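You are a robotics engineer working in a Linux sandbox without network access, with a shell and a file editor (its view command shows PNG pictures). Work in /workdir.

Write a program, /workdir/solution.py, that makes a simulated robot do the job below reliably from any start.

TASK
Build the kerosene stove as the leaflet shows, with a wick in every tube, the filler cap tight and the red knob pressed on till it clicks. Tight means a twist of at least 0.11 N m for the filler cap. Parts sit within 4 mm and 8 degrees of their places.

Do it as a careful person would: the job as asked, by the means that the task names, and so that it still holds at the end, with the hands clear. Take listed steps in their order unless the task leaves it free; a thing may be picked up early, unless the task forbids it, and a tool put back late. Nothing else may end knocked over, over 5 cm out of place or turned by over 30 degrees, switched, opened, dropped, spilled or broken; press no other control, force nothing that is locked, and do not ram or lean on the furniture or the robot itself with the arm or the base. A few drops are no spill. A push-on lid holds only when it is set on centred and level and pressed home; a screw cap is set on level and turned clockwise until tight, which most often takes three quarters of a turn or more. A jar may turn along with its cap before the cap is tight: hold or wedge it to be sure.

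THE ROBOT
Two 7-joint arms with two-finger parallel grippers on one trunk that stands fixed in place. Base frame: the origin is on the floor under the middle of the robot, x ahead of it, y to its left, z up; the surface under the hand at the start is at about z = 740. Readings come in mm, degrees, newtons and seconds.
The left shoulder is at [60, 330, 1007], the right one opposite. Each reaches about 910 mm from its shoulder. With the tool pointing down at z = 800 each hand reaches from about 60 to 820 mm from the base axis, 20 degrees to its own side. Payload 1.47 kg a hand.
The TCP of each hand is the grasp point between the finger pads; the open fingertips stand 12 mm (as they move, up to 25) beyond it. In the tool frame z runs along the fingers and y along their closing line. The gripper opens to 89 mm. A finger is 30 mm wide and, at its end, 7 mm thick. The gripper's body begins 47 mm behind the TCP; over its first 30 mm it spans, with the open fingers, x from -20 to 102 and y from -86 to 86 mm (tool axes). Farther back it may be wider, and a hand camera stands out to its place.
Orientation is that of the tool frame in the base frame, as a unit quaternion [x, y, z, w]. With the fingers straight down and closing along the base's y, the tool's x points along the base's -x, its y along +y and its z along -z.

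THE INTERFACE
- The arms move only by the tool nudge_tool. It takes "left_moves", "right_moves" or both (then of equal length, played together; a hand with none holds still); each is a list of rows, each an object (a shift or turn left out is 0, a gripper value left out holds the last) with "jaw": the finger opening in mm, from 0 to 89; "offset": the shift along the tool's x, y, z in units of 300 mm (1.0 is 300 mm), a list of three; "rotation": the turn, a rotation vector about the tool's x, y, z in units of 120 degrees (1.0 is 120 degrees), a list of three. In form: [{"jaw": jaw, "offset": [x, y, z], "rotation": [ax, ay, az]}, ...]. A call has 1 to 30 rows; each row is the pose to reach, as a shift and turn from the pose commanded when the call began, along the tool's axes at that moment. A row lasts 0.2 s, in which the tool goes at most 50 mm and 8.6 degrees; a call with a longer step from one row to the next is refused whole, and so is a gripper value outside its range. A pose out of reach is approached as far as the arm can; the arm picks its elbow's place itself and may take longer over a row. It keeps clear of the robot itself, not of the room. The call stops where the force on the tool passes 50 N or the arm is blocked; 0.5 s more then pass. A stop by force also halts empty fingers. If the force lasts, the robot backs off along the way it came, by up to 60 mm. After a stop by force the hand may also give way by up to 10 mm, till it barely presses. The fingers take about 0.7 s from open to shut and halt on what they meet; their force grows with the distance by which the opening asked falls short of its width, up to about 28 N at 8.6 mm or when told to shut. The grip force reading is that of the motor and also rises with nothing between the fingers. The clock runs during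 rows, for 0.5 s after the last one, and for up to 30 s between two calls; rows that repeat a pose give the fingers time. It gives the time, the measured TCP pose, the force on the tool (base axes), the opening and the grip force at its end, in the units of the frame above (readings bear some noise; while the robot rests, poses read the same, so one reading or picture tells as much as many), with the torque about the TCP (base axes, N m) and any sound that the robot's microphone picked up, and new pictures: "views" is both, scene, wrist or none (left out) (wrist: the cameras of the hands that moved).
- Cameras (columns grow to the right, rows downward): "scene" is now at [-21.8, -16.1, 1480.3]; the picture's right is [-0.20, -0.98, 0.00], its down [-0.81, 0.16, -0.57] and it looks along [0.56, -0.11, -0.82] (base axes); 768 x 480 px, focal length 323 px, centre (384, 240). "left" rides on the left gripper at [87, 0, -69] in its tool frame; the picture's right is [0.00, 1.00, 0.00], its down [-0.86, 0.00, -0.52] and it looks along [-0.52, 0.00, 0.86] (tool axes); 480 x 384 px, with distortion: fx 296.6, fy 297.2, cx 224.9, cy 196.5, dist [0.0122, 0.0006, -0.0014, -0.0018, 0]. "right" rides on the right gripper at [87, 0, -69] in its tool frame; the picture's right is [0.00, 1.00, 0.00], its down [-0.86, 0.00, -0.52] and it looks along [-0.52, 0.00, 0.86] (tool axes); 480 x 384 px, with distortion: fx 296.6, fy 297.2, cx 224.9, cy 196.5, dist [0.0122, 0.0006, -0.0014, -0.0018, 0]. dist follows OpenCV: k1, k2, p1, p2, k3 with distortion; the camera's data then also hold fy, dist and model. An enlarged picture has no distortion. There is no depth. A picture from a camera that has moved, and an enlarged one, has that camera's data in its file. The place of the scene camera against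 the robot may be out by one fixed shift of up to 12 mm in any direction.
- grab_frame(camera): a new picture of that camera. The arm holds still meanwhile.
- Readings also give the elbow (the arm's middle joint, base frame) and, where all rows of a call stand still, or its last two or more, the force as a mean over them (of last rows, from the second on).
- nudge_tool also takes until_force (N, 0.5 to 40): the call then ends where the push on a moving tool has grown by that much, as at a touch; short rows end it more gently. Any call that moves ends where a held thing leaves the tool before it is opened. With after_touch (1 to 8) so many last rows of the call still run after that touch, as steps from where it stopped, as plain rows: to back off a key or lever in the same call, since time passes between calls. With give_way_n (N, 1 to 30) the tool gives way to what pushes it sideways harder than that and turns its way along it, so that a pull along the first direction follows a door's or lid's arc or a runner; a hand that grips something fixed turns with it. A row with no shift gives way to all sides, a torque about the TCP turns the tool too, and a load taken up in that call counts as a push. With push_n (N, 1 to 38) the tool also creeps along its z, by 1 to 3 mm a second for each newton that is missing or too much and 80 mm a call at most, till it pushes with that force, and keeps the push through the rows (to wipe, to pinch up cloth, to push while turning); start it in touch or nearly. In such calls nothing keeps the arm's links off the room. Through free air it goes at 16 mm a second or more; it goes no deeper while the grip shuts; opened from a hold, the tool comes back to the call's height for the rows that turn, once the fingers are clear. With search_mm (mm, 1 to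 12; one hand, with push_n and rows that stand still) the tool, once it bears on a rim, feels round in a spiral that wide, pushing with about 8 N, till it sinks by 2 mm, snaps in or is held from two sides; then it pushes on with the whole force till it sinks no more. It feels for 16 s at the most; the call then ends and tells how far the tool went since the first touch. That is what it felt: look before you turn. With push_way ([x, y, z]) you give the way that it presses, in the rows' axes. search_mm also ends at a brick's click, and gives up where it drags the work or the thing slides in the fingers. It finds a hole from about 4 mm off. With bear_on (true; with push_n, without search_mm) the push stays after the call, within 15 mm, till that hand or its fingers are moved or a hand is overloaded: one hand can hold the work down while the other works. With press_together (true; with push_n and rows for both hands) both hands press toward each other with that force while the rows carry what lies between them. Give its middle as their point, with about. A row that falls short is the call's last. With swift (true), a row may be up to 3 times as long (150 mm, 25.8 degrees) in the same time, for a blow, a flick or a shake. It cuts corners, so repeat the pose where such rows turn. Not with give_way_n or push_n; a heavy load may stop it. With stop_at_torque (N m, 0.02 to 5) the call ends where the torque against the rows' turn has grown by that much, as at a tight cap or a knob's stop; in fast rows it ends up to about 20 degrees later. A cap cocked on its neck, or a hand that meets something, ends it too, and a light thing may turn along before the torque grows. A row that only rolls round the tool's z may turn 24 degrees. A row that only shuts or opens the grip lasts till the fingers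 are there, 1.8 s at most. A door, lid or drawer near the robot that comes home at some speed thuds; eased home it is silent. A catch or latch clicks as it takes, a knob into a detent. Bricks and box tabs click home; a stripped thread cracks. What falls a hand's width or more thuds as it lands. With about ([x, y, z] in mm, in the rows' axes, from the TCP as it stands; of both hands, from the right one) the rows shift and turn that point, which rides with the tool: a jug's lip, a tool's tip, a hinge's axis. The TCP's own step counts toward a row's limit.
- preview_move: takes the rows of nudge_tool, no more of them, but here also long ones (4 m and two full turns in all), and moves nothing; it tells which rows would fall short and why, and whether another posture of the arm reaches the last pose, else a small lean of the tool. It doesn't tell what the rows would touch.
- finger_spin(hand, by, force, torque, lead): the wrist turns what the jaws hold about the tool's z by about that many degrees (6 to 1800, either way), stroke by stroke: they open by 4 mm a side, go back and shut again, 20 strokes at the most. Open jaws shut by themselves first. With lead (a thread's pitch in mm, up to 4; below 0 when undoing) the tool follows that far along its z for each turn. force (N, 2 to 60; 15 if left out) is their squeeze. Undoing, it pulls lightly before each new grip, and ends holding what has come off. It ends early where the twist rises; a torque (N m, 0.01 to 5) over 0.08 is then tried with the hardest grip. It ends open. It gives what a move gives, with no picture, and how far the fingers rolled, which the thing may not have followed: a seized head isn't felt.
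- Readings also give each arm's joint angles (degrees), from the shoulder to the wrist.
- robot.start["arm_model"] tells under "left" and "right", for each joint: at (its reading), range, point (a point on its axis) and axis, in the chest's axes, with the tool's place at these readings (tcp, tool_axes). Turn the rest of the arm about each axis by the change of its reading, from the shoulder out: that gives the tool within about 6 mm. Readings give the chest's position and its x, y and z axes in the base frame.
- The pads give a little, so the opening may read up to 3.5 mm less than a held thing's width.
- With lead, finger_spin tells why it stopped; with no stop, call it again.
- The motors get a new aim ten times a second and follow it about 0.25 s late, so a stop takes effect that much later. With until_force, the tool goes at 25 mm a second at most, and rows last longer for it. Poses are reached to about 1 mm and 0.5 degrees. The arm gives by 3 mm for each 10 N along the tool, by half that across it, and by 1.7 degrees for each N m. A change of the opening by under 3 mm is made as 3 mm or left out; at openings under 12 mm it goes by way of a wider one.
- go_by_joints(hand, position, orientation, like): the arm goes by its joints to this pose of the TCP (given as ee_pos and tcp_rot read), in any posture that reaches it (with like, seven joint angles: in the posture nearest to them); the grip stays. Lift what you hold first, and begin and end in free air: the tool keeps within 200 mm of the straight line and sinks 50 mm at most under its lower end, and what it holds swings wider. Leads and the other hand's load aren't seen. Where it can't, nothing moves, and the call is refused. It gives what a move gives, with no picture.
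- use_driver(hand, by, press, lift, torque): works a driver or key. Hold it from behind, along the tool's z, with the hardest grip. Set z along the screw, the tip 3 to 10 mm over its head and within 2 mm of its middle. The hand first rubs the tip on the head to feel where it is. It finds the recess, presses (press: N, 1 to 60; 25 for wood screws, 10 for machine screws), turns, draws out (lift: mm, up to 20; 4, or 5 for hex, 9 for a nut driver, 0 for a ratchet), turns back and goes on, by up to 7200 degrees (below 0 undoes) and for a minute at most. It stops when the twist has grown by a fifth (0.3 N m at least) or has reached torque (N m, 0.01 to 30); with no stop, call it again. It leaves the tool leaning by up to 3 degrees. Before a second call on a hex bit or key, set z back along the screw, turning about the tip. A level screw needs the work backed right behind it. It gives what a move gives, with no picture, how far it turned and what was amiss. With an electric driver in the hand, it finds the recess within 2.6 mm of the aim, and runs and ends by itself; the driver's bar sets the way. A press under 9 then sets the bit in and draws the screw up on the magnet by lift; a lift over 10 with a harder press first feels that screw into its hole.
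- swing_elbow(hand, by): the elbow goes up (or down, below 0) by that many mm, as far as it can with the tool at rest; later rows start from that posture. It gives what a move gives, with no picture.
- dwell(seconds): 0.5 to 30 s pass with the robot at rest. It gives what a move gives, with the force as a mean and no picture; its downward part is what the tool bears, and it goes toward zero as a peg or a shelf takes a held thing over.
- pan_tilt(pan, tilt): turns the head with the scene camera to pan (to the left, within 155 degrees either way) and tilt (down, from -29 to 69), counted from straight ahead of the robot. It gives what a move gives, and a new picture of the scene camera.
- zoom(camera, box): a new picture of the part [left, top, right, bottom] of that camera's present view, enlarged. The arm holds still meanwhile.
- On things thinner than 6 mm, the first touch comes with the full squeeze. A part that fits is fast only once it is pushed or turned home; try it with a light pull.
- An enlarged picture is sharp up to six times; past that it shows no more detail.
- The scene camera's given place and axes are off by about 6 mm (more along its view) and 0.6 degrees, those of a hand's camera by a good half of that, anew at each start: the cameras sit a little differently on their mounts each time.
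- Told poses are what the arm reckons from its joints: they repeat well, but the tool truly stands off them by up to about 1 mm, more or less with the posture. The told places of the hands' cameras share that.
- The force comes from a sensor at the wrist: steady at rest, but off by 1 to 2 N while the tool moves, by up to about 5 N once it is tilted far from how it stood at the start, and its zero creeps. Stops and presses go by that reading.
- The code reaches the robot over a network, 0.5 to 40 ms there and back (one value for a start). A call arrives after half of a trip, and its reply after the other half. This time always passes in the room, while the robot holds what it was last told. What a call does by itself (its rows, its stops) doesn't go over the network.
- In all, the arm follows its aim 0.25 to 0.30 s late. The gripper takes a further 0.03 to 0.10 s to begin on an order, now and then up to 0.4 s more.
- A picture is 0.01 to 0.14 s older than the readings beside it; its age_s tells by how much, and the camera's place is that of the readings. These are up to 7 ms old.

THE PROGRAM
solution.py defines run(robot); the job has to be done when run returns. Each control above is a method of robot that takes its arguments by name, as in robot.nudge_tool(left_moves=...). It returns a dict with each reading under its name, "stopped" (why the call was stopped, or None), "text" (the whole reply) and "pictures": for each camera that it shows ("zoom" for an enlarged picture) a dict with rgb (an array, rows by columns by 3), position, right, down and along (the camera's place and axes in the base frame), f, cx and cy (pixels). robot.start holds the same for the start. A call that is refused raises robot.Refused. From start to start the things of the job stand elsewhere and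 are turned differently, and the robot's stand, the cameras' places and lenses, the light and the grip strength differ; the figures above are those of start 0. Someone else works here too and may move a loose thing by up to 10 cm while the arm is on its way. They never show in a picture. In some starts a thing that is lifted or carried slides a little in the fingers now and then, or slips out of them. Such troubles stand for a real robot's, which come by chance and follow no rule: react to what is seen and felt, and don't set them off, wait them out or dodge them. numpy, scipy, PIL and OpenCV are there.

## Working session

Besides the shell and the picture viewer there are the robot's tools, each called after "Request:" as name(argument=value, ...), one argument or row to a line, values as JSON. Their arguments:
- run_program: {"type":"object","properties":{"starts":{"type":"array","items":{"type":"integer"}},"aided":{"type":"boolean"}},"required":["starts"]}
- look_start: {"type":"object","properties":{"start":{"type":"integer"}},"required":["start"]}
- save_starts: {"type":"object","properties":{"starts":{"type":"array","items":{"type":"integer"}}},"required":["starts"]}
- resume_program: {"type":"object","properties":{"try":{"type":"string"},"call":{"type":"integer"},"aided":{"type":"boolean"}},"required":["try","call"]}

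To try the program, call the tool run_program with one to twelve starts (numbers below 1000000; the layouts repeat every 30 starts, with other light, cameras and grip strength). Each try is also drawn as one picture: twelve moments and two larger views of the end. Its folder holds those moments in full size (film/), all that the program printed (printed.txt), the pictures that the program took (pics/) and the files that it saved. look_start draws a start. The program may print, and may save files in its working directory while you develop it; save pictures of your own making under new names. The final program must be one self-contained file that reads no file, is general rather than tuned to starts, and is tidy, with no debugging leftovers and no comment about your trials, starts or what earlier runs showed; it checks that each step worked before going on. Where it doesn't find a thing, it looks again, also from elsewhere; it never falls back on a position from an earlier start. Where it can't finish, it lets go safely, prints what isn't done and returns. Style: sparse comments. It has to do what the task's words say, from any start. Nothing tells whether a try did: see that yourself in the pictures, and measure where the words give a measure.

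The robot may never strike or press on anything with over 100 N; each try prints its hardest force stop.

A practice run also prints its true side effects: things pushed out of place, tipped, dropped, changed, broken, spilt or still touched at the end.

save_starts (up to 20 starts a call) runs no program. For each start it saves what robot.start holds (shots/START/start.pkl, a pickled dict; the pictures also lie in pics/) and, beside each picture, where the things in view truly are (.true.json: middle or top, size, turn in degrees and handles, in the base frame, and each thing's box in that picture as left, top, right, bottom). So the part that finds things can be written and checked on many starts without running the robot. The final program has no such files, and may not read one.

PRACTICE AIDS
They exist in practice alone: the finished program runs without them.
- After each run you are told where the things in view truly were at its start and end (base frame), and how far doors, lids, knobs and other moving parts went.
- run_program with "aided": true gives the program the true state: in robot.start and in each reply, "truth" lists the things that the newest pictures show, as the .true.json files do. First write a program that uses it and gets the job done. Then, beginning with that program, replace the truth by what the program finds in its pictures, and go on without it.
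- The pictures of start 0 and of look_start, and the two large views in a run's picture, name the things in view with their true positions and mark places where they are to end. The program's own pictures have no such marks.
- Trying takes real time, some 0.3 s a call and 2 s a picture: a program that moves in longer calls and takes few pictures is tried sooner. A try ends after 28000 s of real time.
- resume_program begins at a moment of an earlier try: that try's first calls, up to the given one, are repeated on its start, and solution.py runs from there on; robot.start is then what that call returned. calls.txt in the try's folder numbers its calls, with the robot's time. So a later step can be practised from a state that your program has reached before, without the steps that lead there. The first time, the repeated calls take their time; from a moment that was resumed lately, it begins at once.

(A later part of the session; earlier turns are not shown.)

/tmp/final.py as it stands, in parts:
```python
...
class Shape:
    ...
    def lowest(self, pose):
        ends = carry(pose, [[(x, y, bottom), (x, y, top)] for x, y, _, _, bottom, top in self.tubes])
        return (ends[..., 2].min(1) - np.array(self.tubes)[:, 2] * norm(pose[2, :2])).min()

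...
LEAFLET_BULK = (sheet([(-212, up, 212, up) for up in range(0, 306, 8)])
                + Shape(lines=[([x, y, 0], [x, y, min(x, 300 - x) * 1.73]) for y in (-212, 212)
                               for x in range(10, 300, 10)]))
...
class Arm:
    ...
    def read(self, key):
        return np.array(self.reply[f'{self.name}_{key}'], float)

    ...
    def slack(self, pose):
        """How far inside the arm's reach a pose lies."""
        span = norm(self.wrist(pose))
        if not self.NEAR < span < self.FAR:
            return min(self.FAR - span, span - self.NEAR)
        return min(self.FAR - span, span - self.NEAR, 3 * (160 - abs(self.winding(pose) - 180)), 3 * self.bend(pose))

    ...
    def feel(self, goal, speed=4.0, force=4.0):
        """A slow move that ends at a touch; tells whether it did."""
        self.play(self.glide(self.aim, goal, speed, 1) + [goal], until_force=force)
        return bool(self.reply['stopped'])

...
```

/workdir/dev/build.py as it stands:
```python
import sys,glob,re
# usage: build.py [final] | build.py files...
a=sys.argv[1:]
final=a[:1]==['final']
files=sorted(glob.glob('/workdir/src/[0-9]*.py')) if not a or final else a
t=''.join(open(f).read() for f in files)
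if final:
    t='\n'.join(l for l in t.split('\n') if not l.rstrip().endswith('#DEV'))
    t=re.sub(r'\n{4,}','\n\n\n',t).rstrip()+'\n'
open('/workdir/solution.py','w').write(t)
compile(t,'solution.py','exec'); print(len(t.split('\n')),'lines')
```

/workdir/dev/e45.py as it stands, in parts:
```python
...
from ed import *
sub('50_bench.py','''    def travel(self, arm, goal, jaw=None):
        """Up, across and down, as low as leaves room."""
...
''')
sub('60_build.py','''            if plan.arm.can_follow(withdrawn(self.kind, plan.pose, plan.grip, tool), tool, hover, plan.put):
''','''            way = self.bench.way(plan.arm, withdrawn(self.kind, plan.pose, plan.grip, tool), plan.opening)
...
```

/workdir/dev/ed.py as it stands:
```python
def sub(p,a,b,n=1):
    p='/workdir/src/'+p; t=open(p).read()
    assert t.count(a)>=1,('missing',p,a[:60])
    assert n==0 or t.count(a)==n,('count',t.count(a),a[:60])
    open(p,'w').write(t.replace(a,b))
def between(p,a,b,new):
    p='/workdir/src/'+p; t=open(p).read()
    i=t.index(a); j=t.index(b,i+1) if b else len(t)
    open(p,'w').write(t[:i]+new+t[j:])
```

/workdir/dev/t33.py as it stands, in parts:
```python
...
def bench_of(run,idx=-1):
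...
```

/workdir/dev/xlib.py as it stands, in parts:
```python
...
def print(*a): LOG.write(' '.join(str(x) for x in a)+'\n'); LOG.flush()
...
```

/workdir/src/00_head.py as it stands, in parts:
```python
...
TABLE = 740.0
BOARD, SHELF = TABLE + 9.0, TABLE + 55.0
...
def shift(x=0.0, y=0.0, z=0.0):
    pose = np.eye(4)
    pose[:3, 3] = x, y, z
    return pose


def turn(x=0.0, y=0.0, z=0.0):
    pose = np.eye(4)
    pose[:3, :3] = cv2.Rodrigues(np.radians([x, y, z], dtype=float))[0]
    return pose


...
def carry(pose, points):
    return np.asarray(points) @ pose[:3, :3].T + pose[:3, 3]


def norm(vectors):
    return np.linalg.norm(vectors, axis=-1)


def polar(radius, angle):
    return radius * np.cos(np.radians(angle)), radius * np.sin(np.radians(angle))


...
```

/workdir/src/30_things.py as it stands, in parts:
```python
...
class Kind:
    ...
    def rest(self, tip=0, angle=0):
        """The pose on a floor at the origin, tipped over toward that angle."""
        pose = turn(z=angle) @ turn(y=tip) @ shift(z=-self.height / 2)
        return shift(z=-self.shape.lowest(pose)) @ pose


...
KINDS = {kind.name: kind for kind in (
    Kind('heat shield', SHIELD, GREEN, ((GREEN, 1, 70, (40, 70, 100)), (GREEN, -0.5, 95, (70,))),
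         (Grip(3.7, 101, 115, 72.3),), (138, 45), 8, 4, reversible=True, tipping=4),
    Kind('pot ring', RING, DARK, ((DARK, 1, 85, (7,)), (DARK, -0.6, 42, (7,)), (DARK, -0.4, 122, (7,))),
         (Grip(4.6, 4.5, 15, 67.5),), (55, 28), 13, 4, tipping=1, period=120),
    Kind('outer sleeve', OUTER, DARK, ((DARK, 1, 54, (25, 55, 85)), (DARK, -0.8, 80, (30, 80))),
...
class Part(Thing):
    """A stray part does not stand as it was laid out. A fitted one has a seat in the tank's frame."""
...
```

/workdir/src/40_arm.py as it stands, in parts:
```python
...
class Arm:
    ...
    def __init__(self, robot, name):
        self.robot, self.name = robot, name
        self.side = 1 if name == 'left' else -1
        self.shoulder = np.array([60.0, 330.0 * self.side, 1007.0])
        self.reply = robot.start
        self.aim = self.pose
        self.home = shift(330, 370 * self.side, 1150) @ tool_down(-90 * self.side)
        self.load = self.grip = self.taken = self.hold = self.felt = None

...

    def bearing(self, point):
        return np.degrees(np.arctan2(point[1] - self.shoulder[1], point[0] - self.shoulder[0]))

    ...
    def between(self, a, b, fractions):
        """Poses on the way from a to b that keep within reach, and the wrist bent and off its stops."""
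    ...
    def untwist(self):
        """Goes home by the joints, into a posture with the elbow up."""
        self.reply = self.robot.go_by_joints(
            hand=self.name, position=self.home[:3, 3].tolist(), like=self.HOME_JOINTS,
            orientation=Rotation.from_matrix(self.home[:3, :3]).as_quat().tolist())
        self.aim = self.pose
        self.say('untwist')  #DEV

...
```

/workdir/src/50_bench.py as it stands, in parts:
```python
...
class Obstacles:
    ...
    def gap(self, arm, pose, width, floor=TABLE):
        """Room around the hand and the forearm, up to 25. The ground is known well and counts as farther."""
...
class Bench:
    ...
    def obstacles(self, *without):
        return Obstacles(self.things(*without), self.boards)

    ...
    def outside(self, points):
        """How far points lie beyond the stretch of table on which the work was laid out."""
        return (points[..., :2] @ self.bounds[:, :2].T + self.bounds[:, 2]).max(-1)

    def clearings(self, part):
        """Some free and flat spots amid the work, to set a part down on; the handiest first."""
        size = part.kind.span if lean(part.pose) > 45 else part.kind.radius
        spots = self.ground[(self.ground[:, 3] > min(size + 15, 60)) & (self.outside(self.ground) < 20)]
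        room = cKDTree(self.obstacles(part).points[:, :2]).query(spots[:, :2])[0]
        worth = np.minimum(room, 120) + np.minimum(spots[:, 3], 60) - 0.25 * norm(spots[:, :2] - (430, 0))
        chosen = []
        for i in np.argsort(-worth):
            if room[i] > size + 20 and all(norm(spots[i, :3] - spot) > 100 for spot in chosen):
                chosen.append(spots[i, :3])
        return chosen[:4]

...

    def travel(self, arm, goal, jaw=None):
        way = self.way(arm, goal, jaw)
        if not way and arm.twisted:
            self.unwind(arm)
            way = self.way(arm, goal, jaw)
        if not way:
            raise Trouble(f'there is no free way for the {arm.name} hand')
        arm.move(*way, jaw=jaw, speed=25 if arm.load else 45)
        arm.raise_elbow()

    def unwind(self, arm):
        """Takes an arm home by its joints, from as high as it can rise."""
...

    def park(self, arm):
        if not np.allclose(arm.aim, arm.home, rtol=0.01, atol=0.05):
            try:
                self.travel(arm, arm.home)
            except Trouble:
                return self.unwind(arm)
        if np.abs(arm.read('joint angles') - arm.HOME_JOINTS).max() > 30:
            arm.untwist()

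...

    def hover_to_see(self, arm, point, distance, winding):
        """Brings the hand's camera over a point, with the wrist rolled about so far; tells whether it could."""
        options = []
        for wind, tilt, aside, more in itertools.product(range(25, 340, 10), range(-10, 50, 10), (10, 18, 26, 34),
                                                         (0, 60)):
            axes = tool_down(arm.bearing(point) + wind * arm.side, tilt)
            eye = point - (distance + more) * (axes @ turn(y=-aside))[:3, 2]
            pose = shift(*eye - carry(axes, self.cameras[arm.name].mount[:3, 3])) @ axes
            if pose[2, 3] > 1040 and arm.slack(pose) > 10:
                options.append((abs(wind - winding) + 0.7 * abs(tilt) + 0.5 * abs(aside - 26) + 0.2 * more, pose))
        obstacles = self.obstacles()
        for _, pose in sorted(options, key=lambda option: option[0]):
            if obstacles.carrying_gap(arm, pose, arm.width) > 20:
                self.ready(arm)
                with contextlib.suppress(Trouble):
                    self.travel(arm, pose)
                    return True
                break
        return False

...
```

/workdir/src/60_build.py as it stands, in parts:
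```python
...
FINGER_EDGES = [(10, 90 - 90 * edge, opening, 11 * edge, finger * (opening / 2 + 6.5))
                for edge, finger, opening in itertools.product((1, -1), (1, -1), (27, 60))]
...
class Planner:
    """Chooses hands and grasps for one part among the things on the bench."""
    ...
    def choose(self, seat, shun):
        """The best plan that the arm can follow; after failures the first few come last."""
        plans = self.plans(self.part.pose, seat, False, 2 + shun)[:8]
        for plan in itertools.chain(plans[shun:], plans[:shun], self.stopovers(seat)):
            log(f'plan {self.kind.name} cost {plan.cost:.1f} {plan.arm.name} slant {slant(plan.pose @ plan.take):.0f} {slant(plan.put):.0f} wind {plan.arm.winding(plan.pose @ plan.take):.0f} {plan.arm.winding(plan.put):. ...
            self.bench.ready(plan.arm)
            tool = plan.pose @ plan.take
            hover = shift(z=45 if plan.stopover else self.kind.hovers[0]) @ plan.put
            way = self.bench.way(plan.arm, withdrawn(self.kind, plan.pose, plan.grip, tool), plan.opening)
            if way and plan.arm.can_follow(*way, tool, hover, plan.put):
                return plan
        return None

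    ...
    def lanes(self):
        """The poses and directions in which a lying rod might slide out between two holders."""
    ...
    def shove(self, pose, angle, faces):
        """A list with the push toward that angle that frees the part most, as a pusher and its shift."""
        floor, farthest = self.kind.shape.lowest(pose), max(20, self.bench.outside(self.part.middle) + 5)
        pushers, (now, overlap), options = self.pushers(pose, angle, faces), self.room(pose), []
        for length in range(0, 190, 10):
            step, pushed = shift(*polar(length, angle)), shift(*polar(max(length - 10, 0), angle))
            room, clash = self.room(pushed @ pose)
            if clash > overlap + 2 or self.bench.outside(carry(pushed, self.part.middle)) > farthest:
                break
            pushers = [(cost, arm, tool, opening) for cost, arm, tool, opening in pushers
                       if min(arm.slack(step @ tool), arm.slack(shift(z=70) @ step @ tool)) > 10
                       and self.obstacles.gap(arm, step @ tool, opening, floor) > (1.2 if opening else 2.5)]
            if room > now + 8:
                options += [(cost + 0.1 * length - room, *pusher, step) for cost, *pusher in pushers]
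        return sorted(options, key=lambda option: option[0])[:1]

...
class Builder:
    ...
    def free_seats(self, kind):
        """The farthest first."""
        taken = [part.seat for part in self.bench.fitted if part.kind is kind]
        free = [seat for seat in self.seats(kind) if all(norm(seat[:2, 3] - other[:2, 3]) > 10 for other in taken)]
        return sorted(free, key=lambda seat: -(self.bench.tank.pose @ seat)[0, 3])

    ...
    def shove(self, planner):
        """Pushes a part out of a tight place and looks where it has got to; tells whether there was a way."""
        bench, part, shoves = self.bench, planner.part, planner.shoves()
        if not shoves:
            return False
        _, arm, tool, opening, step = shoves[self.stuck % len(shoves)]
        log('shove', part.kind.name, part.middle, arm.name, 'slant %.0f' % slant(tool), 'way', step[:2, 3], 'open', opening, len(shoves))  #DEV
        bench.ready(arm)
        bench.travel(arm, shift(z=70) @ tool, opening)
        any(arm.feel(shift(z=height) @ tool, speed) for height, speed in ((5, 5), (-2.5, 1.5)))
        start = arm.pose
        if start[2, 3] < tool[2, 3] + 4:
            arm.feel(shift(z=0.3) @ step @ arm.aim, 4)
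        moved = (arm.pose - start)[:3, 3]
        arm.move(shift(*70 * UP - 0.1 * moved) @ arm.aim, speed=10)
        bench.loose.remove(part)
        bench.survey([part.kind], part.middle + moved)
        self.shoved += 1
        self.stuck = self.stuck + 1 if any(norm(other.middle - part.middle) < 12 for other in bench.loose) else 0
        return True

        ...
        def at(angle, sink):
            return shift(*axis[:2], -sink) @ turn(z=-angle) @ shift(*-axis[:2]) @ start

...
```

View /workdir/view/a.png

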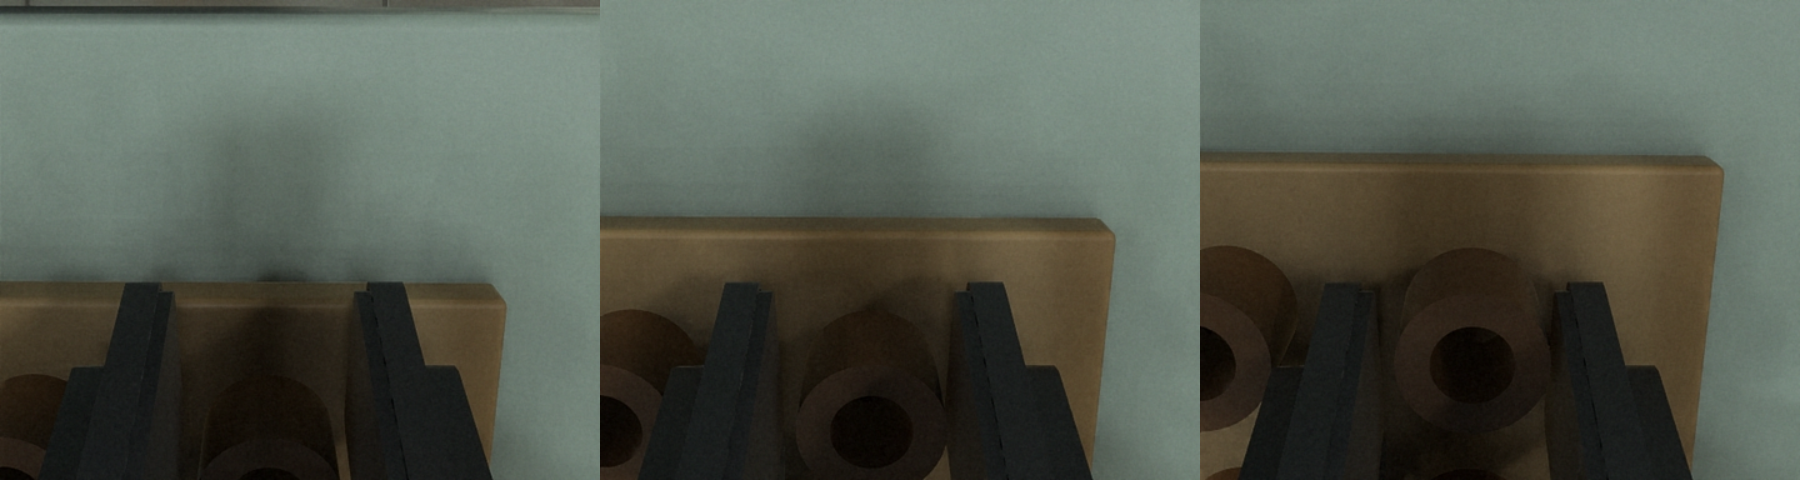

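```bash
cd /workdir && python3 - <<'E'
import sys; sys.path.insert(0,'dev')
from ed import *
sub('60_build.py',"arm.feel(shift(z=0.3) @ step @ arm.aim, 4)","arm.feel(shift(z=0.3) @ step @ arm.aim, 4, 10)")
E
python3 dev/build.py; cat dev/t33.py; cat dev/t53.py; cat dev/t58.py
```

```text
2363 lines
exec(open('/workdir/dev/off.py').read())
import types
np.set_printoptions(precision=1,suppress=True)
def log(*a): pass
def bench_of(run,idx=-1):
    d=rundir(run); ns=[n for t,n in dumps(d) if t=='bench']
    b,vs=list(notes(run))[0]
    n=ns[idx]
    class R: start={f'{h}_{k}':v for h in('left','right') for k,v in (('ee_pos',[330,370,1150]),('tcp_rot',[0,1,0,0]))}
    b.arms=[Arm(R,'left'),Arm(R,'right')]
    for a in b.arms: a.aim=a.home
    b.map_ground(vs)
    first=list(notes(run))
    b.tank=Part(STOVE,n['tank']); b.loose,b.fitted,b.fixtures=(things_of(n[g]) for g in ('loose','fitted','fixtures'))
    for t in b.fixtures:
        if t.shape is LEAFLET_BULK: t.__class__=Leaflet
    b.bounds=ConvexHull(np.vstack([b.tank.cloud]+[t.pose[:3,3] for t in b.fixtures if t.shape is not LEAFLET_BULK]+[t.middle for t in b.loose]+[b.boards])[:,:2]).equations
    return b
if __name__=='__main__':
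    run,name,count=sys.argv[1],sys.argv[2],int(sys.argv[3])
    b=bench_of(run,int(sys.argv[4]) if len(sys.argv)>4 else -1); kind=KINDS[name]
    B=Builder.__new__(Builder); B.bench=b
    b.loose=[p for p in b.loose if p.kind is not kind or p.pose[2,2]>.9]
    seat=b.tank.pose@B.free_seats(kind)[0]
    rng=np.random.default_rng(1); ob=b.obstacles(); tree=cKDTree(b.boards[:,:2]); done=0
    print('fitted',[p.kind.name for p in b.fitted])
    while done<count:
        mode=rng.choice(['wall','edge','shelf'] if name=='wick' else ['wall','edge'])
        a=rng.uniform(150,330); c=b.tank.pose[:2,3]
        if mode=='wall': xy=c+polar(111.2+kind.radius+rng.choice([0,0,8,20]),a); z=TABLE; ang=a+rng.choice([90,-90])
        elif mode=='shelf': xy=c+polar(68.3+kind.radius+rng.choice([0,0,8,20]),a); z=TABLE+55; ang=a+rng.choice([90,-90])
        else:
            p=c+polar(rng.uniform(130,260),a); d,i=tree.query(p)
            if not 25<d<50: continue
            n=(p-b.boards[i,:2])/d; xy=b.boards[i,:2]+n*(kind.radius-3+rng.choice([0,0,6])); z=TABLE; ang=np.degrees(np.arctan2(n[1],n[0]))+rng.choice([90,-90])
        part=Part(kind,shift(*xy,z)@kind.rest(90,ang),stray=True)
        if kind.shape.distance(carry(inverse(part.pose),ob.points)).min()<-1: continue
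        if mode=='wall' and ob.rooms(kind,part.pose)[1].min()<-4: continue
        done+=1; t=time.time(); story=[]
        for step in range(4):
            pl=Planner(b,part); plans=pl.plans(part.pose,seat)
            if plans: story.append(f'direct {plans[0].cost:.0f}'); break
            p=next(pl.stopovers(seat),None)
            if p: story.append(f'stopover {p.cost:.0f} {type(p.grip).__name__}'); break
            s=pl.shoves(); s=s and s[0]
            if not s: story.append('STUCK'); break
            way=s[-1][:3,3]; story.append(f'shove {norm(way):.0f} ax{abs(way@part.pose[:3,2])/norm(way):.0f} slant{slant(s[2]):.0f} o{s[3]}')
            part.pose=shift(*way*(1-10/norm(way)))@part.pose
            if norm(part.middle[:2]-c)>112: part.pose=part.flat()
        print(mode,xy,'r%.0f'%norm(xy-c),story,'%.0fs'%(time.time()-t),flush=True)
__name__='x'
exec(open('/workdir/dev/t33.py').read())
run,count=sys.argv[1],int(sys.argv[2])
b=bench_of(run); kind=KINDS['wick']
B=Builder.__new__(Builder); B.bench=b
b.loose=[p for p in b.loose if p.kind is not kind]
H=np.array([t.pose[:2,3] for t in b.fixtures if t.shape is not LEAFLET_BULK and t.pose[1,3]>b.tank.pose[1,3]]); print(len(H))
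seat=b.tank.pose@B.free_seats(kind)[0]
rng=np.random.default_rng(2); ob=b.obstacles(); tree=cKDTree(b.boards[:,:2]); done=0; stuck=[]
cases=[(239.4,355.4,26.8)]*('165' in run)
while done<count:
    given=bool(cases)
    x,y,ang=cases.pop() if cases else (*rng.uniform(H.min(0)-25,H.max(0)+25),rng.uniform(0,180))
    part=Part(kind,shift(x,y,BOARD)@kind.rest(90,ang),stray=True)
    if not given and (kind.shape.distance(carry(inverse(part.pose),ob.points)).min()<-1 or tree.query([x,y])[0]>3): continue
    if not given and min(Thing(WICK_HOLDER,shift(*h,BOARD)).distance(carry(part.pose,np.outer(np.arange(5,50,3),UP))).min() for h in H)<4: continue
    done+=1; t=time.time(); story=[]
    for step in range(4):
        pl=Planner(b,part); plans=pl.plans(part.pose,seat)
        if plans: story.append(f'direct {plans[0].cost:.0f}'); break
        p=next(pl.stopovers(seat),None)
        if p: story.append(f'stopover {p.cost:.0f} {type(p.grip).__name__}{p.grip.level} {p.arm.name} slant {slant(p.pose@p.take):.0f}'); break
        s=pl.shoves(); s=s and s[0]
        if not s: story.append('STUCK'); stuck.append((x,y,ang)); break
        way=s[-1][:3,3]; story.append(f'shove {norm(way):.0f} ax{abs(way@part.pose[:3,2])/norm(way):.0f} slant{slant(s[2]):.0f} o{s[3]}')
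        part.pose=shift(*way*(1-10/norm(way)))@part.pose
    print('%.0f %.0f %.0f'%(x,y,ang),story,'%.0fs'%(time.time()-t),flush=True)
im=np.full((700,500,3),255,np.uint8); o=H.min(0)-50
P=lambda p:tuple(int(v) for v in (np.array(p[:2])-o)*2.5)
for h in H: cv2.circle(im,P(h),28,(0,80,160),2)
for x,y,a in stuck: cv2.line(im,P(np.array([x,y])+polar(21,a)),P(np.array([x,y])-polar(21,a)),(200,0,0),3)
cv2.imwrite(f'/workdir/view/s_{run}.png',im); print('stuck',len(stuck),'of',count)
exec(open('/workdir/dev/off.py').read())
ims=[];seen=set()
for d in sorted(glob.glob('/workdir/runs/03[0-2]_*')+glob.glob('/workdir/runs/029_*')):
    s=int(d.split('start')[1])
    if s%30 in seen: continue
    try: b,vs=next(notes(os.path.basename(d)))
    except Exception as e: continue
    L=[t for t in b.fixtures if t.shape is LEAFLET_BULK]
    if not L: continue
    seen.add(s%30)
    P=carry(L[0].pose@turn(y=30),[[0,210,300],[0,-210,300],[0,-210,0],[0,210,0]])
    best=max(vs,key=lambda v:v.covers(v.project(P),-20).sum()*10+v.scale(P.mean(0))*(v.camera.name=='scene'))
    H=cv2.getPerspectiveTransform(np.float32(best.project(P)),np.float32([[0,0],[252,0],[252,180],[0,180]]))
    ims.append(label(cv2.warpPerspective(((best.rgb/255)**.7*255).astype(np.uint8),H,(252,180)),s))
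print(len(ims))
while len(ims)%6: ims.append(ims[0]*0)
cv2.imwrite('/workdir/view/a.png',np.vstack([np.hstack(ims[i:i+6]) for i in range(0,len(ims),6)])[...,::-1])
```

```bash
cd /workdir && cat > dev/t60.py <<'E'
__name__='x'
exec(open('/workdir/dev/t33.py').read())
b=bench_of('034_start170'); kind=KINDS['wick']
B=Builder.__new__(Builder); B.bench=b
print([(p.kind.name,p.middle) for p in b.loose if p.kind is kind])
b.loose=[p for p in b.loose if p.kind is not kind]
H=np.array([t.pose[:2,3] for t in b.fixtures if t.shape is not LEAFLET_BULK and t.pose[1,3]>b.tank.pose[1,3]]); print(H)
print('tank',b.tank.pose[:3,3],[(p.kind.name,p.middle) for p in b.loose])
seat=b.tank.pose@B.free_seats(kind)[0]
part=Part(kind,shift(286.6,440.3,BOARD)@kind.rest(90,3.5),stray=True)
pl=Planner(b,part)
pose=part.pose
lengthwise = np.angle(pose[:2, 2] @ [1, 1j], deg=True)
for p,angle in [(pose, lengthwise), (pose, lengthwise + 180), *pl.lanes()]:
    pushers=pl.pushers(p,angle,FINGER_EDGES); now,overlap=pl.room(p); floor=kind.shape.lowest(p)
    print('angle',angle,len(pushers),now,overlap)
    for length in range(0,130,10):
        step, pushed = shift(*polar(length, angle)), shift(*polar(max(length - 10, 0), angle))
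        room, clash = pl.room(pushed @ p)
        a=[x for x in pushers if min(x[1].slack(step @ x[2]), x[1].slack(shift(z=70) @ step @ x[2])) > 10]
        pushers=[x for x in a if pl.obstacles.gap(x[1], step @ x[2], x[3], floor) > 1.2]
        print(length,'room %.1f clash %.1f out %.0f'%(room,clash,b.outside(carry(pushed, part.middle))),len(a),len(pushers))
E
python3 dev/t60.py; grep -n "wick\|TROUBLE" runs/034_start170/log.txt | tail -30 | cut -c1-200
```

```text
[]
[[279.4 302.3]
 [292.7 421.3]
 [288.3 381.7]
 [283.5 342. ]
 [297.2 461. ]
 [237.7 307.2]
 [251.  425.7]
 [242.  346.8]
 [255.7 465.6]
 [246.4 386.4]]
tank [410.1  65.6 740. ] [('heat shield', array([ 499.4, -357.1,  802.5])), ('pot ring', array([442.4, 411.3, 761.6])), ('outer sleeve', array([ 255.9, -289.4,  799.4])), ('inner sleeve', array([576.9,  -0.6, 781.3])), ('flame spreader', array([ 413.3, -140.9,  761.2])), ('leg', array([ 250.2, -130.8,  817.8])), ('leg', array([ 295.2, -130.7,  817.8])), ('leg', array([ 340. , -130.2,  817.6])), ('red knob', array([213.9, 127.3, 751.4])), ('filler cap', array([253.2,   5. , 748.1]))]
angle 3.5000000000000004 848 30.75806664953071 0.07959348057524718
0 room 30.8 clash 0.1 out -57 192 2
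10 room 30.8 clash 0.1 out -57 2 0
20 room 30.9 clash 0.0 out -63 0 0
30 room 32.5 clash 0.0 out -61 0 0
40 room 37.8 clash 0.0 out -60 0 0
50 room 45.3 clash 0.0 out -58 0 0
60 room 39.2 clash 0.0 out -56 0 0
70 room 30.3 clash 0.0 out -55 0 0
80 room 33.5 clash 4.0 out -53 0 0
90 room 32.5 clash 3.7 out -51 0 0
100 room 27.3 clash 2.6 out -50 0 0
110 room 24.7 clash 2.3 out -48 0 0
120 room 29.8 clash 2.6 out -46 0 0
angle 183.5 848 30.75806664953071 0.07959348057524718
0 room 30.8 clash 0.1 out -57 252 94
10 room 30.8 clash 0.1 out -57 85 85
20 room 31.3 clash 3.6 out -47 79 70
30 room 30.3 clash 3.8 out -38 70 44
40 room 24.9 clash 3.3 out -28 44 24
50 room 23.6 clash 3.4 out -19 24 24
60 room 29.2 clash 3.0 out -9 24 20
70 room 37.4 clash 3.5 out 1 20 8
80 room 46.5 clash 1.8 out 11 8 0
90 room 56.1 clash 0.0 out 20 0 0
100 room 65.7 clash 0.0 out 30 0 0
110 room 75.5 clash 0.0 out 40 0 0
120 room 85.3 clash 0.0 out 49 0 0
angle 173.5412354566317 864 32.13328897262521 0
0 room 32.1 clash 0.0 out -57 324 154
10 room 32.1 clash 0.0 out -57 148 148
20 room 31.0 clash 0.0 out -47 128 120
30 room 34.5 clash 0.0 out -37 110 73
40 room 31.1 clash 0.0 out -27 73 47
50 room 31.8 clash 0.0 out -17 41 41
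60 room 36.6 clash 0.0 out -7 35 35
70 room 43.9 clash 0.0 out 3 35 35
80 room 52.3 clash 0.0 out 13 29 29
90 room 61.2 clash 0.0 out 23 17 17
100 room 70.6 clash 0.0 out 32 11 11
110 room 80.0 clash 0.0 out 42 11 11
120 room 89.6 clash 0.0 out 52 9 9
angle -6.458764543368284 864 32.4021301110306 0
0 room 32.4 clash 0.0 out -57 228 98
10 room 32.4 clash 0.0 out -57 98 74
20 room 30.9 clash 0.0 out -64 74 72
30 room 34.1 clash 0.0 out -65 72 72
40 room 39.6 clash 0.0 out -65 72 72
50 room 38.9 clash 0.0 out -65 72 72
60 room 35.6 clash 0.0 out -65 72 72
70 room 28.2 clash 1.4 out -65 72 72
80 room 29.2 clash 2.6 out -65 72 72
90 room 31.8 clash 3.7 out -65 72 72
100 room 22.8 clash 4.2 out -65 66 65
110 room 28.2 clash 3.3 out -65 59 57
120 room 38.0 clash 2.4 out -65 57 28
566:==== wick go 4 t 728 cpu 171
581:wick [(0.57, 0.09), (0.49, -0.19), (0.48, 0.12), (0.45, 0.03), (0.44, 0.13), (0.44, 0.13), (0.44, 0.18), (0.43, 0.04), (0.42, 0.17), (0.42, 0.17), (0.4, 0.15), (0.39, 0.04), (0.38, 0.01), (0.38, 0
582:wick [(0.4, 0.15), (0.33, 0.53), (0.28, 0.0), (0.25, 0.26), (0.24, 0.25), (0.24, 0.07), (0.24, 0.31), (0.23, 0.27), (0.23, 0.18), (0.23, 0.21), (0.23, 0.27), (0.23, 0.28), (0.22, 0.07), (0.22, 0.2
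596:   examined wick q 0.58 [286.49 440.11 754.04]
597:   wick [286.49 440.11 754.04] lean 90.0 axis [1.   0.06 0.  ]
598:TROUBLE no hand can bring the wick to its place 
599:==== wick go 5 t 794 cpu 197
615:wick [(0.57, 0.08), (0.49, -0.2), (0.45, 0.13), (0.45, 0.03), (0.44, 0.12), (0.44, 0.11), (0.44, 0.19), (0.43, 0.15), (0.42, 0.16), (0.42, 0.03), (0.39, 0.03), (0.38, 0.01), (0.38, 0.02), (0.38, 0
616:wick [(0.41, 0.09), (0.31, 0.52), (0.24, 0.24), (0.24, 0.07), (0.23, 0.19), (0.23, 0.33), (0.23, 0.25), (0.23, 0.09), (0.23, 0.08), (0.23, 0.24), (0.23, 0.21), (0.22, 0.2), (0.22, 0.14), (0.22, 0.
630:   examined wick q 0.59 [285.95 440.16 754.03]
631:   wick [285.95 440.16 754.03] lean 90.0 axis [1.   0.06 0.  ]
632:TROUBLE no hand can bring the wick to its place 
633:==== wick go 6 t 860 cpu 225
648:wick [(0.57, 0.1), (0.49, -0.21), (0.48, 0.1), (0.45, 0.03), (0.44, 0.14), (0.44, 0.18), (0.43, 0.12), (0.43, 0.19), (0.42, 0.04), (0.42, 0.17), (0.41, 0.15), (0.39, 0.04), (0.38, 0.01), (0.38, 0.
649:wick [(0.41, 0.15), (0.32, 0.53), (0.25, 0.19), (0.24, 0.26), (0.24, 0.25), (0.24, 0.07), (0.23, 0.17), (0.23, 0.32), (0.23, 0.2), (0.23, 0.09), (0.23, 0.26), (0.22, 0.21), (0.22, 0.24), (0.22, 0.
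663:   examined wick q 0.61 [286.58 440.08 754.04]
664:   wick [286.58 440.08 754.04] lean 90.0 axis [1.   0.06 0.  ]
665:TROUBLE no hand can bring the wick to its place 
666:==== wick go 7 t 928 cpu 254
682:wick [(0.57, 0.08), (0.49, -0.21), (0.46, 0.11), (0.46, 0.03), (0.45, 0.17), (0.45, 0.13), (0.44, 0.19), (0.43, 0.17), (0.43, 0.18), (0.4, 0.03), (0.39, 0.02), (0.39, 0.02), (0.38, 0.02), (0.38, 0
683:wick [(0.41, 0.17), (0.33, 0.53), (0.29, 0.2), (0.24, 0.07), (0.24, 0.26), (0.24, 0.16), (0.23, 0.19), (0.23, 0.1), (0.23, 0.31), (0.23, 0.24), (0.23, 0.24), (0.22, 0.52), (0.22, 0.09), (0.22, 0.2
697:   examined wick q 0.62 [287.16 440.21 754.04]
698:   wick [287.16 440.21 754.04] lean 90.0 axis [1.   0.06 0.  ]
699:TROUBLE no hand can bring the wick to its place 
700:==== wick go 8 t 997 cpu 282
715:wick [(0.57, 0.1), (0.49, -0.22), (0.47, 0.12), (0.46, 0.02), (0.44, 0.12), (0.44, 0.18), (0.44, 0.11), (0.43, 0.15), (0.43, 0.19), (0.43, 0.02), (0.39, 0.14), (0.39, 0.03), (0.38, 0.01), (0.38, 0
716:wick [(0.4, 0.15), (0.32, 0.54), (0.24, 0.28), (0.24, 0.19), (0.24, 0.25), (0.24, 0.1), (0.23, 0.32), (0.23, 0.19), (0.23, 0.12), (0.23, 0.07), (0.23, 0.18), (0.23, 0.26), (0.23, 0.21), (0.22, 0.2
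730:   examined wick q 0.61 [286.59 440.24 754.03]
731:   wick [286.59 440.24 754.03] lean 90.0 axis [1.   0.06 0.  ]
732:TROUBLE no hand can bring the wick to its place 
```

```bash
cd /workdir && python3 - <<'E'
import sys; sys.path.insert(0,'dev')
from ed import *
sub('40_arm.py',"""        self.load = self.grip = self.taken""","""        self.wide = shift(*self.shoulder) @ turn(z=60 * self.side) @ shift(*-self.shoulder) @ self.home
        self.load = self.grip = self.taken""")
sub('40_arm.py',"""    def bearing(self, point):""","""    def at(self, pose):
        return np.allclose(self.aim, pose, rtol=0.01, atol=0.05)

    def crosses(self, pose):
        \"\"\"Whether the hand would come near the other one's home.\"\"\"
        return (self.side * carry(pose, [[0, 0, 0], [0, 0, -self.WRIST_BACK]])[:, 1]).min() < -160

    def bearing(self, point):""")
sub('50_bench.py',"""    def travel(self, arm, goal, jaw=None):
        way =""","""    def travel(self, arm, goal, jaw=None):
        if arm.crosses(goal):
            self.ready(arm, goal)
        way =""")
between('50_bench.py',"    def park(self, arm):","    def hover_to_see(","""    def other(self, arm):
        return self.arms[arm.side > 0]

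    def park(self, arm):
        other = self.other(arm)
        if other.crosses(other.aim) and not arm.crosses(arm.aim):
            self.park(other)
        if not arm.at(arm.home):
            try:
                self.travel(arm, arm.home)
            except Trouble:
                return self.unwind(arm)
        if np.abs(arm.read('joint angles') - arm.HOME_JOINTS).max() > 30:
            arm.untwist()

    def ready(self, arm, *goals):
        \"\"\"Gives this arm a good posture, and room to go to those poses.\"\"\"
        other = self.other(arm)
        if not other.at(other.wide):
            self.park(other)
        if arm.twisted:
            self.park(arm)
        if any(map(arm.crosses, goals)) and not other.at(other.wide):
            self.travel(other, other.wide)

""")
sub('60_build.py',"""            self.bench.ready(plan.arm)
            tool = plan.pose @ plan.take
""","""            tool = plan.pose @ plan.take
            self.bench.ready(plan.arm, tool, plan.put)
""")
sub('60_build.py',"""        bench.ready(arm)
        bench.travel(arm, shift(z=70) @ tool, opening)""","""        bench.ready(arm, step @ tool)
        bench.travel(arm, shift(z=70) @ tool, opening)""")
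sub('50_bench.py',"""    def clearings(self, part):""","""    def on_bare_table(self, point):
        bare = self.ground[(self.ground[:, 2] == TABLE) & (self.ground[:, 3] > 15)]
        return norm(bare[:, :2] - point[:2]).min(initial=100) < 10

    def clearings(self, part):""")
sub('60_build.py',"""            room, clash = self.room(pushed @ pose)
            if clash > overlap + 2 or self.bench.outside(carry(pushed, self.part.middle)) > farthest:
                break""","""            end, (room, clash) = carry(pushed, self.part.middle), self.room(pushed @ pose)
            beyond = self.bench.outside(end) - farthest
            if clash > overlap + 2 or beyond > 50:
                break""")
sub('60_build.py',"""            if room > now + 8:
                options += [(cost + 0.1 * length - room, *pusher, step) for cost, *pusher in pushers]""","""            if room > now + 8 and (beyond <= 0 or self.bench.on_bare_table(end)):
                options += [(cost + 0.1 * length + 0.5 * max(beyond, 0) - room, *pusher, step)
                            for cost, *pusher in pushers]""")
E
cat dev/ed.py; sed -n '/^class Area/,/^def /p' src/30_things.py | head -60; cat dev/p_lane.py
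```

```text
def sub(p,a,b,n=1):
    p='/workdir/src/'+p; t=open(p).read()
    assert t.count(a)>=1,('missing',p,a[:60])
    assert n==0 or t.count(a)==n,('count',t.count(a),a[:60])
    open(p,'w').write(t.replace(a,b))
def between(p,a,b,new):
    p='/workdir/src/'+p; t=open(p).read()
    i=t.index(a); j=t.index(b,i+1) if b else len(t)
    open(p,'w').write(t[:i]+new+t[j:])
class Area:
    """A rectangle of the table as a grid, and the views that show it."""

    def __init__(self, views, low, high, step=2.0):
        self.views, self.step = views, step
        self.xy = np.stack(np.meshgrid(*(np.arange(a, b, step) for a, b in zip(low, high)), indexing='ij'), -1)

    def flatten(self, view, image, z):
        """A view's map as it lies on the level plane at that height."""
        corner = np.array([[0, self.step, self.xy[0, 0, 0]], [self.step, 0, self.xy[0, 0, 1]], [0, 0, z], [0, 0, 1]])
        lens = np.array([[view.f, 0, view.centre[0]], [0, view.f, view.centre[1]], [0, 0, 1]])
        return cv2.warpPerspective(image, lens @ inverse(view.pose)[:3] @ corner, self.xy.shape[1::-1],
                                   flags=cv2.INTER_LINEAR | cv2.WARP_INVERSE_MAP)

    def paint(self, paint, z):
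        """The share of the views in which each point at that height shows the paint."""
        total = np.zeros(self.xy.shape, np.float32)
        for view in self.views:
            total += self.flatten(view, view.painted(paint), z)
        return total[..., 0] / (total[..., 1] + 75)

    def novelty(self, z):
        """Lower where the views show no change."""
        changes = [self.flatten(view, view.changed, z) for view in self.views if view.before]
        return 0.35 + 0.65 * np.max(changes, 0) if changes else np.ones(self.xy.shape[:2], np.float32)

    def grains(self, heights, known):
        """The edges on which the views agree at each height, apart from those of the known things."""
        totals = np.zeros((len(heights),) + self.xy.shape[:2] + (3,), np.float32)
        for view in self.views:
            scale = view.scale(np.r_[self.xy.mean((0, 1)), TABLE])
            weight, unknown = np.float32(min(scale, 1.5) ** 2 / 255), view.unexplained(known, min(scale, 3))
            for total, z in zip(totals, heights):
                free = weight * cv2.erode(self.flatten(view, view.free, z), None)[..., None]
                grain = grain_of(self.flatten(view, view.blurred(0.8), z), 1.0)
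                total[..., :2] += free * grain * (self.flatten(view, unknown, z) > 128)[..., None]
                total[..., 2:] += free
        return totals[..., :2] / (totals[..., 2:] + 0.5)

    def gather(self, image, points, values=1.0):
        """At each place, the mean of a map at these offsets from it, times the values."""
        reach = int(np.abs(points).max() / self.step) + 4
        cells = np.arange(-reach, reach + 1) * self.step
        along_x, along_y = (np.maximum(1 - np.abs(cells - points[:, i, None]) / self.step, 0) for i in (0, 1))
        return cv2.filter2D(image, -1, np.float32((along_x.T * values) @ along_y / len(points)))

    def likeness(self, marks):
        score = 0
        for paint, weight, radius, heights in marks:
            found = sum(self.paint(paint, TABLE + 5 + z) for z in heights) / len(heights)
            found = cv2.GaussianBlur(found, (0, 0), (1 + 0.03 * radius) / self.step)
            score = score + weight * self.gather(found, circle(0, 0, radius, 0, 12 + 2 * radius)[0])
        return score

    def outlined(self, grain, points, tangents):
        """At each place, how well the edges follow an outline."""
        tx, ty = tangents[:, 0], tangents[:, 1]
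        return self.gather(grain[..., 0], points, tx * tx - ty * ty) - self.gather(grain[..., 1], points, 2 * tx * ty)

    def peaks(self, score, apart):


def _lay(self, arm, dice):
    bench, part = self.bench, arm.load
    H = np.array([t.pose[:3, 3] for t in bench.fixtures if t.shape is WICK_HOLDER])
    gates = [(a, b) for a, b in itertools.permutations(H, 2) if norm(a - b) < 50]
    obstacles = bench.obstacles(part)
    for _ in range(40):
        a, b = gates[dice.integers(len(gates))]
        across = (b - a) / norm(b - a); angle = np.degrees(np.arctan2(across[0], -across[1]))
        spot = (a + b) / 2 + np.r_[polar(dice.uniform(-20, 20), angle), 0] + across * dice.uniform(-3, 3)
        if norm(spot[:2] - H[:, :2].mean(0)) > 65: continue
        angle += dice.normal(0, 12)
        for up, tip in itertools.product((20, 26, 32), (90, 80, 70)):
            tools = [shift(*spot + up * UP) @ part.kind.rest(tip, angle) @ turn(z=s) @ inverse(arm.hold) for s in range(0, 360, 10)]
            tools = [t for t in tools if slant(t) < 62 and arm.slack(t) > 15 and arm.slack(shift(z=50) @ t) > 15 and obstacles.gap(arm, t, 18) > 2]
            if tools: break
        if tools:
            tool = min(tools, key=slant)
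            if arm.twisted or bench.way(arm, shift(z=50) @ tool): break
    else:
        raise Hopeless('cannot lay')
    bench.travel(arm, shift(z=50) @ tool); arm.move(tool, speed=10)
    part.pose = arm.pose @ arm.hold; arm.load = None
    arm.jaws(18); arm.move(shift(z=60) @ tool)
    log('#### laid', spot, round(angle % 180)); print('LAID', spot[:2].round(), round(angle % 180))
    return part

def _build(self):
    dice = np.random.default_rng(int(self.bench.robot.start['pictures']['scene']['rgb'].sum()) % 100000)
    for arm in self.bench.arms:
        arm.move(arm.within_reach(shift(z=max(0, 1130 - arm.aim[2, 3])) @ arm.aim))
        arm.untwist()
    self.persist(self.bench.get_bearings)
    kind = KINDS['wick']; last = [None]
    while len(self.free_seats(kind)) > 1:
        self.persist(functools.partial(self.mount, kind), kind)
    Grip.tilts = (46, -46, 39, -39)
    for trial in range(6):
        def step():
            if trial and not self.failures:
                self.part = last[0]; self.recover(kind)
            if trial == 5: return self.mount(kind)
            held = [arm for arm in self.bench.arms if arm.load]
            arm = held[0] if held else self.fetch(kind, self.bench.tank.pose @ self.free_seats(kind)[0])
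            print('  got it after', self.shoved, 'shoves', self.failures, 'failures')
            last[0] = _lay(self, arm, dice)
        self.persist(step, kind)
Builder.build = _build
```

```bash
cd /workdir && python3 dev/build.py src/*.py dev/p_lane.py && python3 -m pyflakes solution.py 2>/dev/null | head
```

```text
2438 lines
```

Request:
run_program(
  starts=[165,170],
)

```text
start 165: the program ran to its end; ended at 2310 s after 1386 calls; force stops 0; side effects: none; picture: runs/036_start165/film.png
truly, at the start (base frame, mm): stove tank middle [402.0, 70.0, 790.0], turned -87.0 degrees; wick middle [245.0, 375.0, 776.0], turned -90.0 degrees; wick middle [245.0, 335.0, 776.0], turned -90.0 degrees; wick middle [245.0, 295.0, 776.0], turned -90.0 degrees; wick middle [287.0, 455.0, 776.0], turned -90.0 degrees; wick middle [287.0, 415.0, 776.0], turned -90.0 degrees; wick middle [287.0, 375.0, 776.0], turned -90.0 degrees; wick middle [287.0, 335.0, 776.0], turned -90.0 degrees; wick middle [287.0, 295.0, 776.0], turned -90.0 degrees; inner sleeve middle [563.0, -149.0, 790.0], turned 148.0 degrees; outer sleeve middle [308.0, -277.0, 799.0], turned 162.0 degrees; heat shield middle [507.0, -365.0, 804.0], turned -173.0 degrees; flame spreader middle [413.0, -140.0, 762.0], turned -90.0 degrees; stove leg middle [250.0, -130.0, 818.0], turned -90.0 degrees; stove leg middle [295.0, -130.0, 818.0], turned -90.0 degrees; stove leg middle [340.0, -130.0, 818.0], turned -90.0 degrees
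truly, at the end (base frame, mm): stove tank middle [402.0, 70.0, 790.0], turned -87.0 degrees; wick middle [319.0, 397.0, 754.0], turned -91.0 degrees; wick middle [368.0, 42.0, 838.0], turned -157.0 degrees; wick middle [390.0, 27.0, 838.0], turned -143.0 degrees; wick middle [418.0, 28.0, 838.0], turned 173.0 degrees; wick middle [439.0, 46.0, 838.0], turned -136.0 degrees; wick middle [364.0, 94.0, 838.0], turned -157.0 degrees; wick middle [386.0, 110.0, 838.0], turned -147.0 degrees; wick middle [412.0, 113.0, 838.0], turned -137.0 degrees; wick middle [436.0, 97.0, 838.0], turned -122.0 degrees; wick middle [446.0, 72.0, 838.0], turned -110.0 degrees; inner sleeve middle [563.0, -149.0, 790.0], turned 148.0 degrees; outer sleeve middle [308.0, -277.0, 799.0], turned 162.0 degrees; heat shield middle [507.0, -365.0, 804.0], turned -173.0 degrees; flame spreader middle [413.0, -140.0, 762.0], turned -90.0 degrees; stove leg middle [250.0, -130.0, 818.0], turned -90.0 degrees
  got it after 0 shoves 0 failures
LAID [257. 435.] 1
Trying again: the fingers met something on the way to the wick.
Trying again: the fingers met something on the way to the wick.
  got it after 1 shoves 2 failures
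LAID [253. 436.] 174
  got it after 0 shoves 0 failures
LAID [225. 394.] 161
  got it after 0 shoves 0 failures
LAID [274. 395.] 178
Trying again: the fingers met something on the way to the wick.
Trying again: the fingers met something on the way to the wick.
Trying again: the fingers met something on the way to the wick.
Trying again: the fingers met something on the way to the wick.
Trying again: the fingers met something on the way to the wick.
Trying again: the fingers met something on the way to the wick.
Trying again: the fingers met something on the way to the wick.
Trying again: the fingers met something on the way to the wick.
Trying again: the fingers met something on the way to the wick.
Stopping: it failed again and again.
Not done: 1 x red knob, 1 x filler cap, 1 x wick, 1 x inner sleeve, 1 x flame spreader, 1 x outer sleeve, 1 x heat shield, 3 x leg, 1 x pot ring.

start 170: the program ran to its end; ended at 1335 s after 809 calls; force stops 0; side effects: none; picture: runs/036_start170/film.png
truly, at the start (base frame, mm): stove tank middle [410.0, 67.0, 790.0], turned -90.0 degrees; wick middle [255.0, 468.0, 776.0], turned -97.0 degrees; wick middle [251.0, 428.0, 776.0], turned -97.0 degrees; wick middle [246.0, 388.0, 776.0], turned -97.0 degrees; wick middle [242.0, 348.0, 776.0], turned -97.0 degrees; wick middle [237.0, 309.0, 776.0], turned -97.0 degrees; wick middle [297.0, 463.0, 776.0], turned -97.0 degrees; wick middle [293.0, 423.0, 776.0], turned -97.0 degrees; wick middle [288.0, 383.0, 776.0], turned -97.0 degrees; wick middle [283.0, 344.0, 776.0], turned -97.0 degrees; wick middle [279.0, 304.0, 776.0], turned -97.0 degrees; inner sleeve middle [577.0, 1.0, 782.0], turned 166.0 degrees; outer sleeve middle [256.0, -289.0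, 799.0], turned -177.0 degrees; heat shield middle [499.0, -357.0, 805.0], turned -128.0 degrees; flame spreader middle [413.0, -140.0, 762.0], turned -90.0 degrees; stove leg middle [250.0, -130.0, 818.0], turned -90.0 degrees
truly, at the end (base frame, mm): stove tank middle [410.0, 67.0, 790.0], turned -90.0 degrees; wick middle [241.0, 368.0, 754.0], turned 88.0 degrees; wick middle [376.0, 93.0, 838.0], turned -127.0 degrees; wick middle [398.0, 109.0, 838.0], turned -152.0 degrees; wick middle [424.0, 109.0, 838.0], turned -132.0 degrees; wick middle [446.0, 41.0, 838.0], turned -127.0 degrees; wick middle [375.0, 41.0, 838.0], turned -167.0 degrees; wick middle [397.0, 25.0, 838.0], turned -162.0 degrees; wick middle [424.0, 25.0, 838.0], turned -127.0 degrees; wick middle [446.0, 92.0, 838.0], turned -132.0 degrees; wick middle [455.0, 66.0, 838.0], turned -122.0 degrees; inner sleeve middle [577.0, 1.0, 782.0], turned 166.0 degrees; outer sleeve middle [256.0, -289.0, 799.0], turned -177.0 degrees; heat shield middle [499.0, -357.0, 805.0], turned -128.0 degrees; flame spreader middle [413.0, -140.0, 762.0], turned -90.0 degrees; stove leg middle [250.0, -130.0, 818.0], turned -90.0 degrees
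  got it after 0 shoves 0 failures
LAID [289. 443.] 2
  got it after 0 shoves 0 failures
LAID [236. 369.] 175
Trying again: there is no free way for the right hand.
Trying again: there is no free way for the right hand.
Trying again: there is no free way for the right hand.
Trying again: there is no free way for the right hand.
Trying again: there is no free way for the right hand.
Trying again: there is no free way for the right hand.
Trying again: there is no free way for the right hand.
Trying again: there is no free way for the right hand.
Trying again: there is no free way for the right hand.
Stopping: it failed again and again.
Not done: 1 x red knob, 1 x filler cap, 1 x wick, 1 x inner sleeve, 1 x flame spreader, 1 x outer sleeve, 1 x heat shield, 3 x leg, 1 x pot ring.
```

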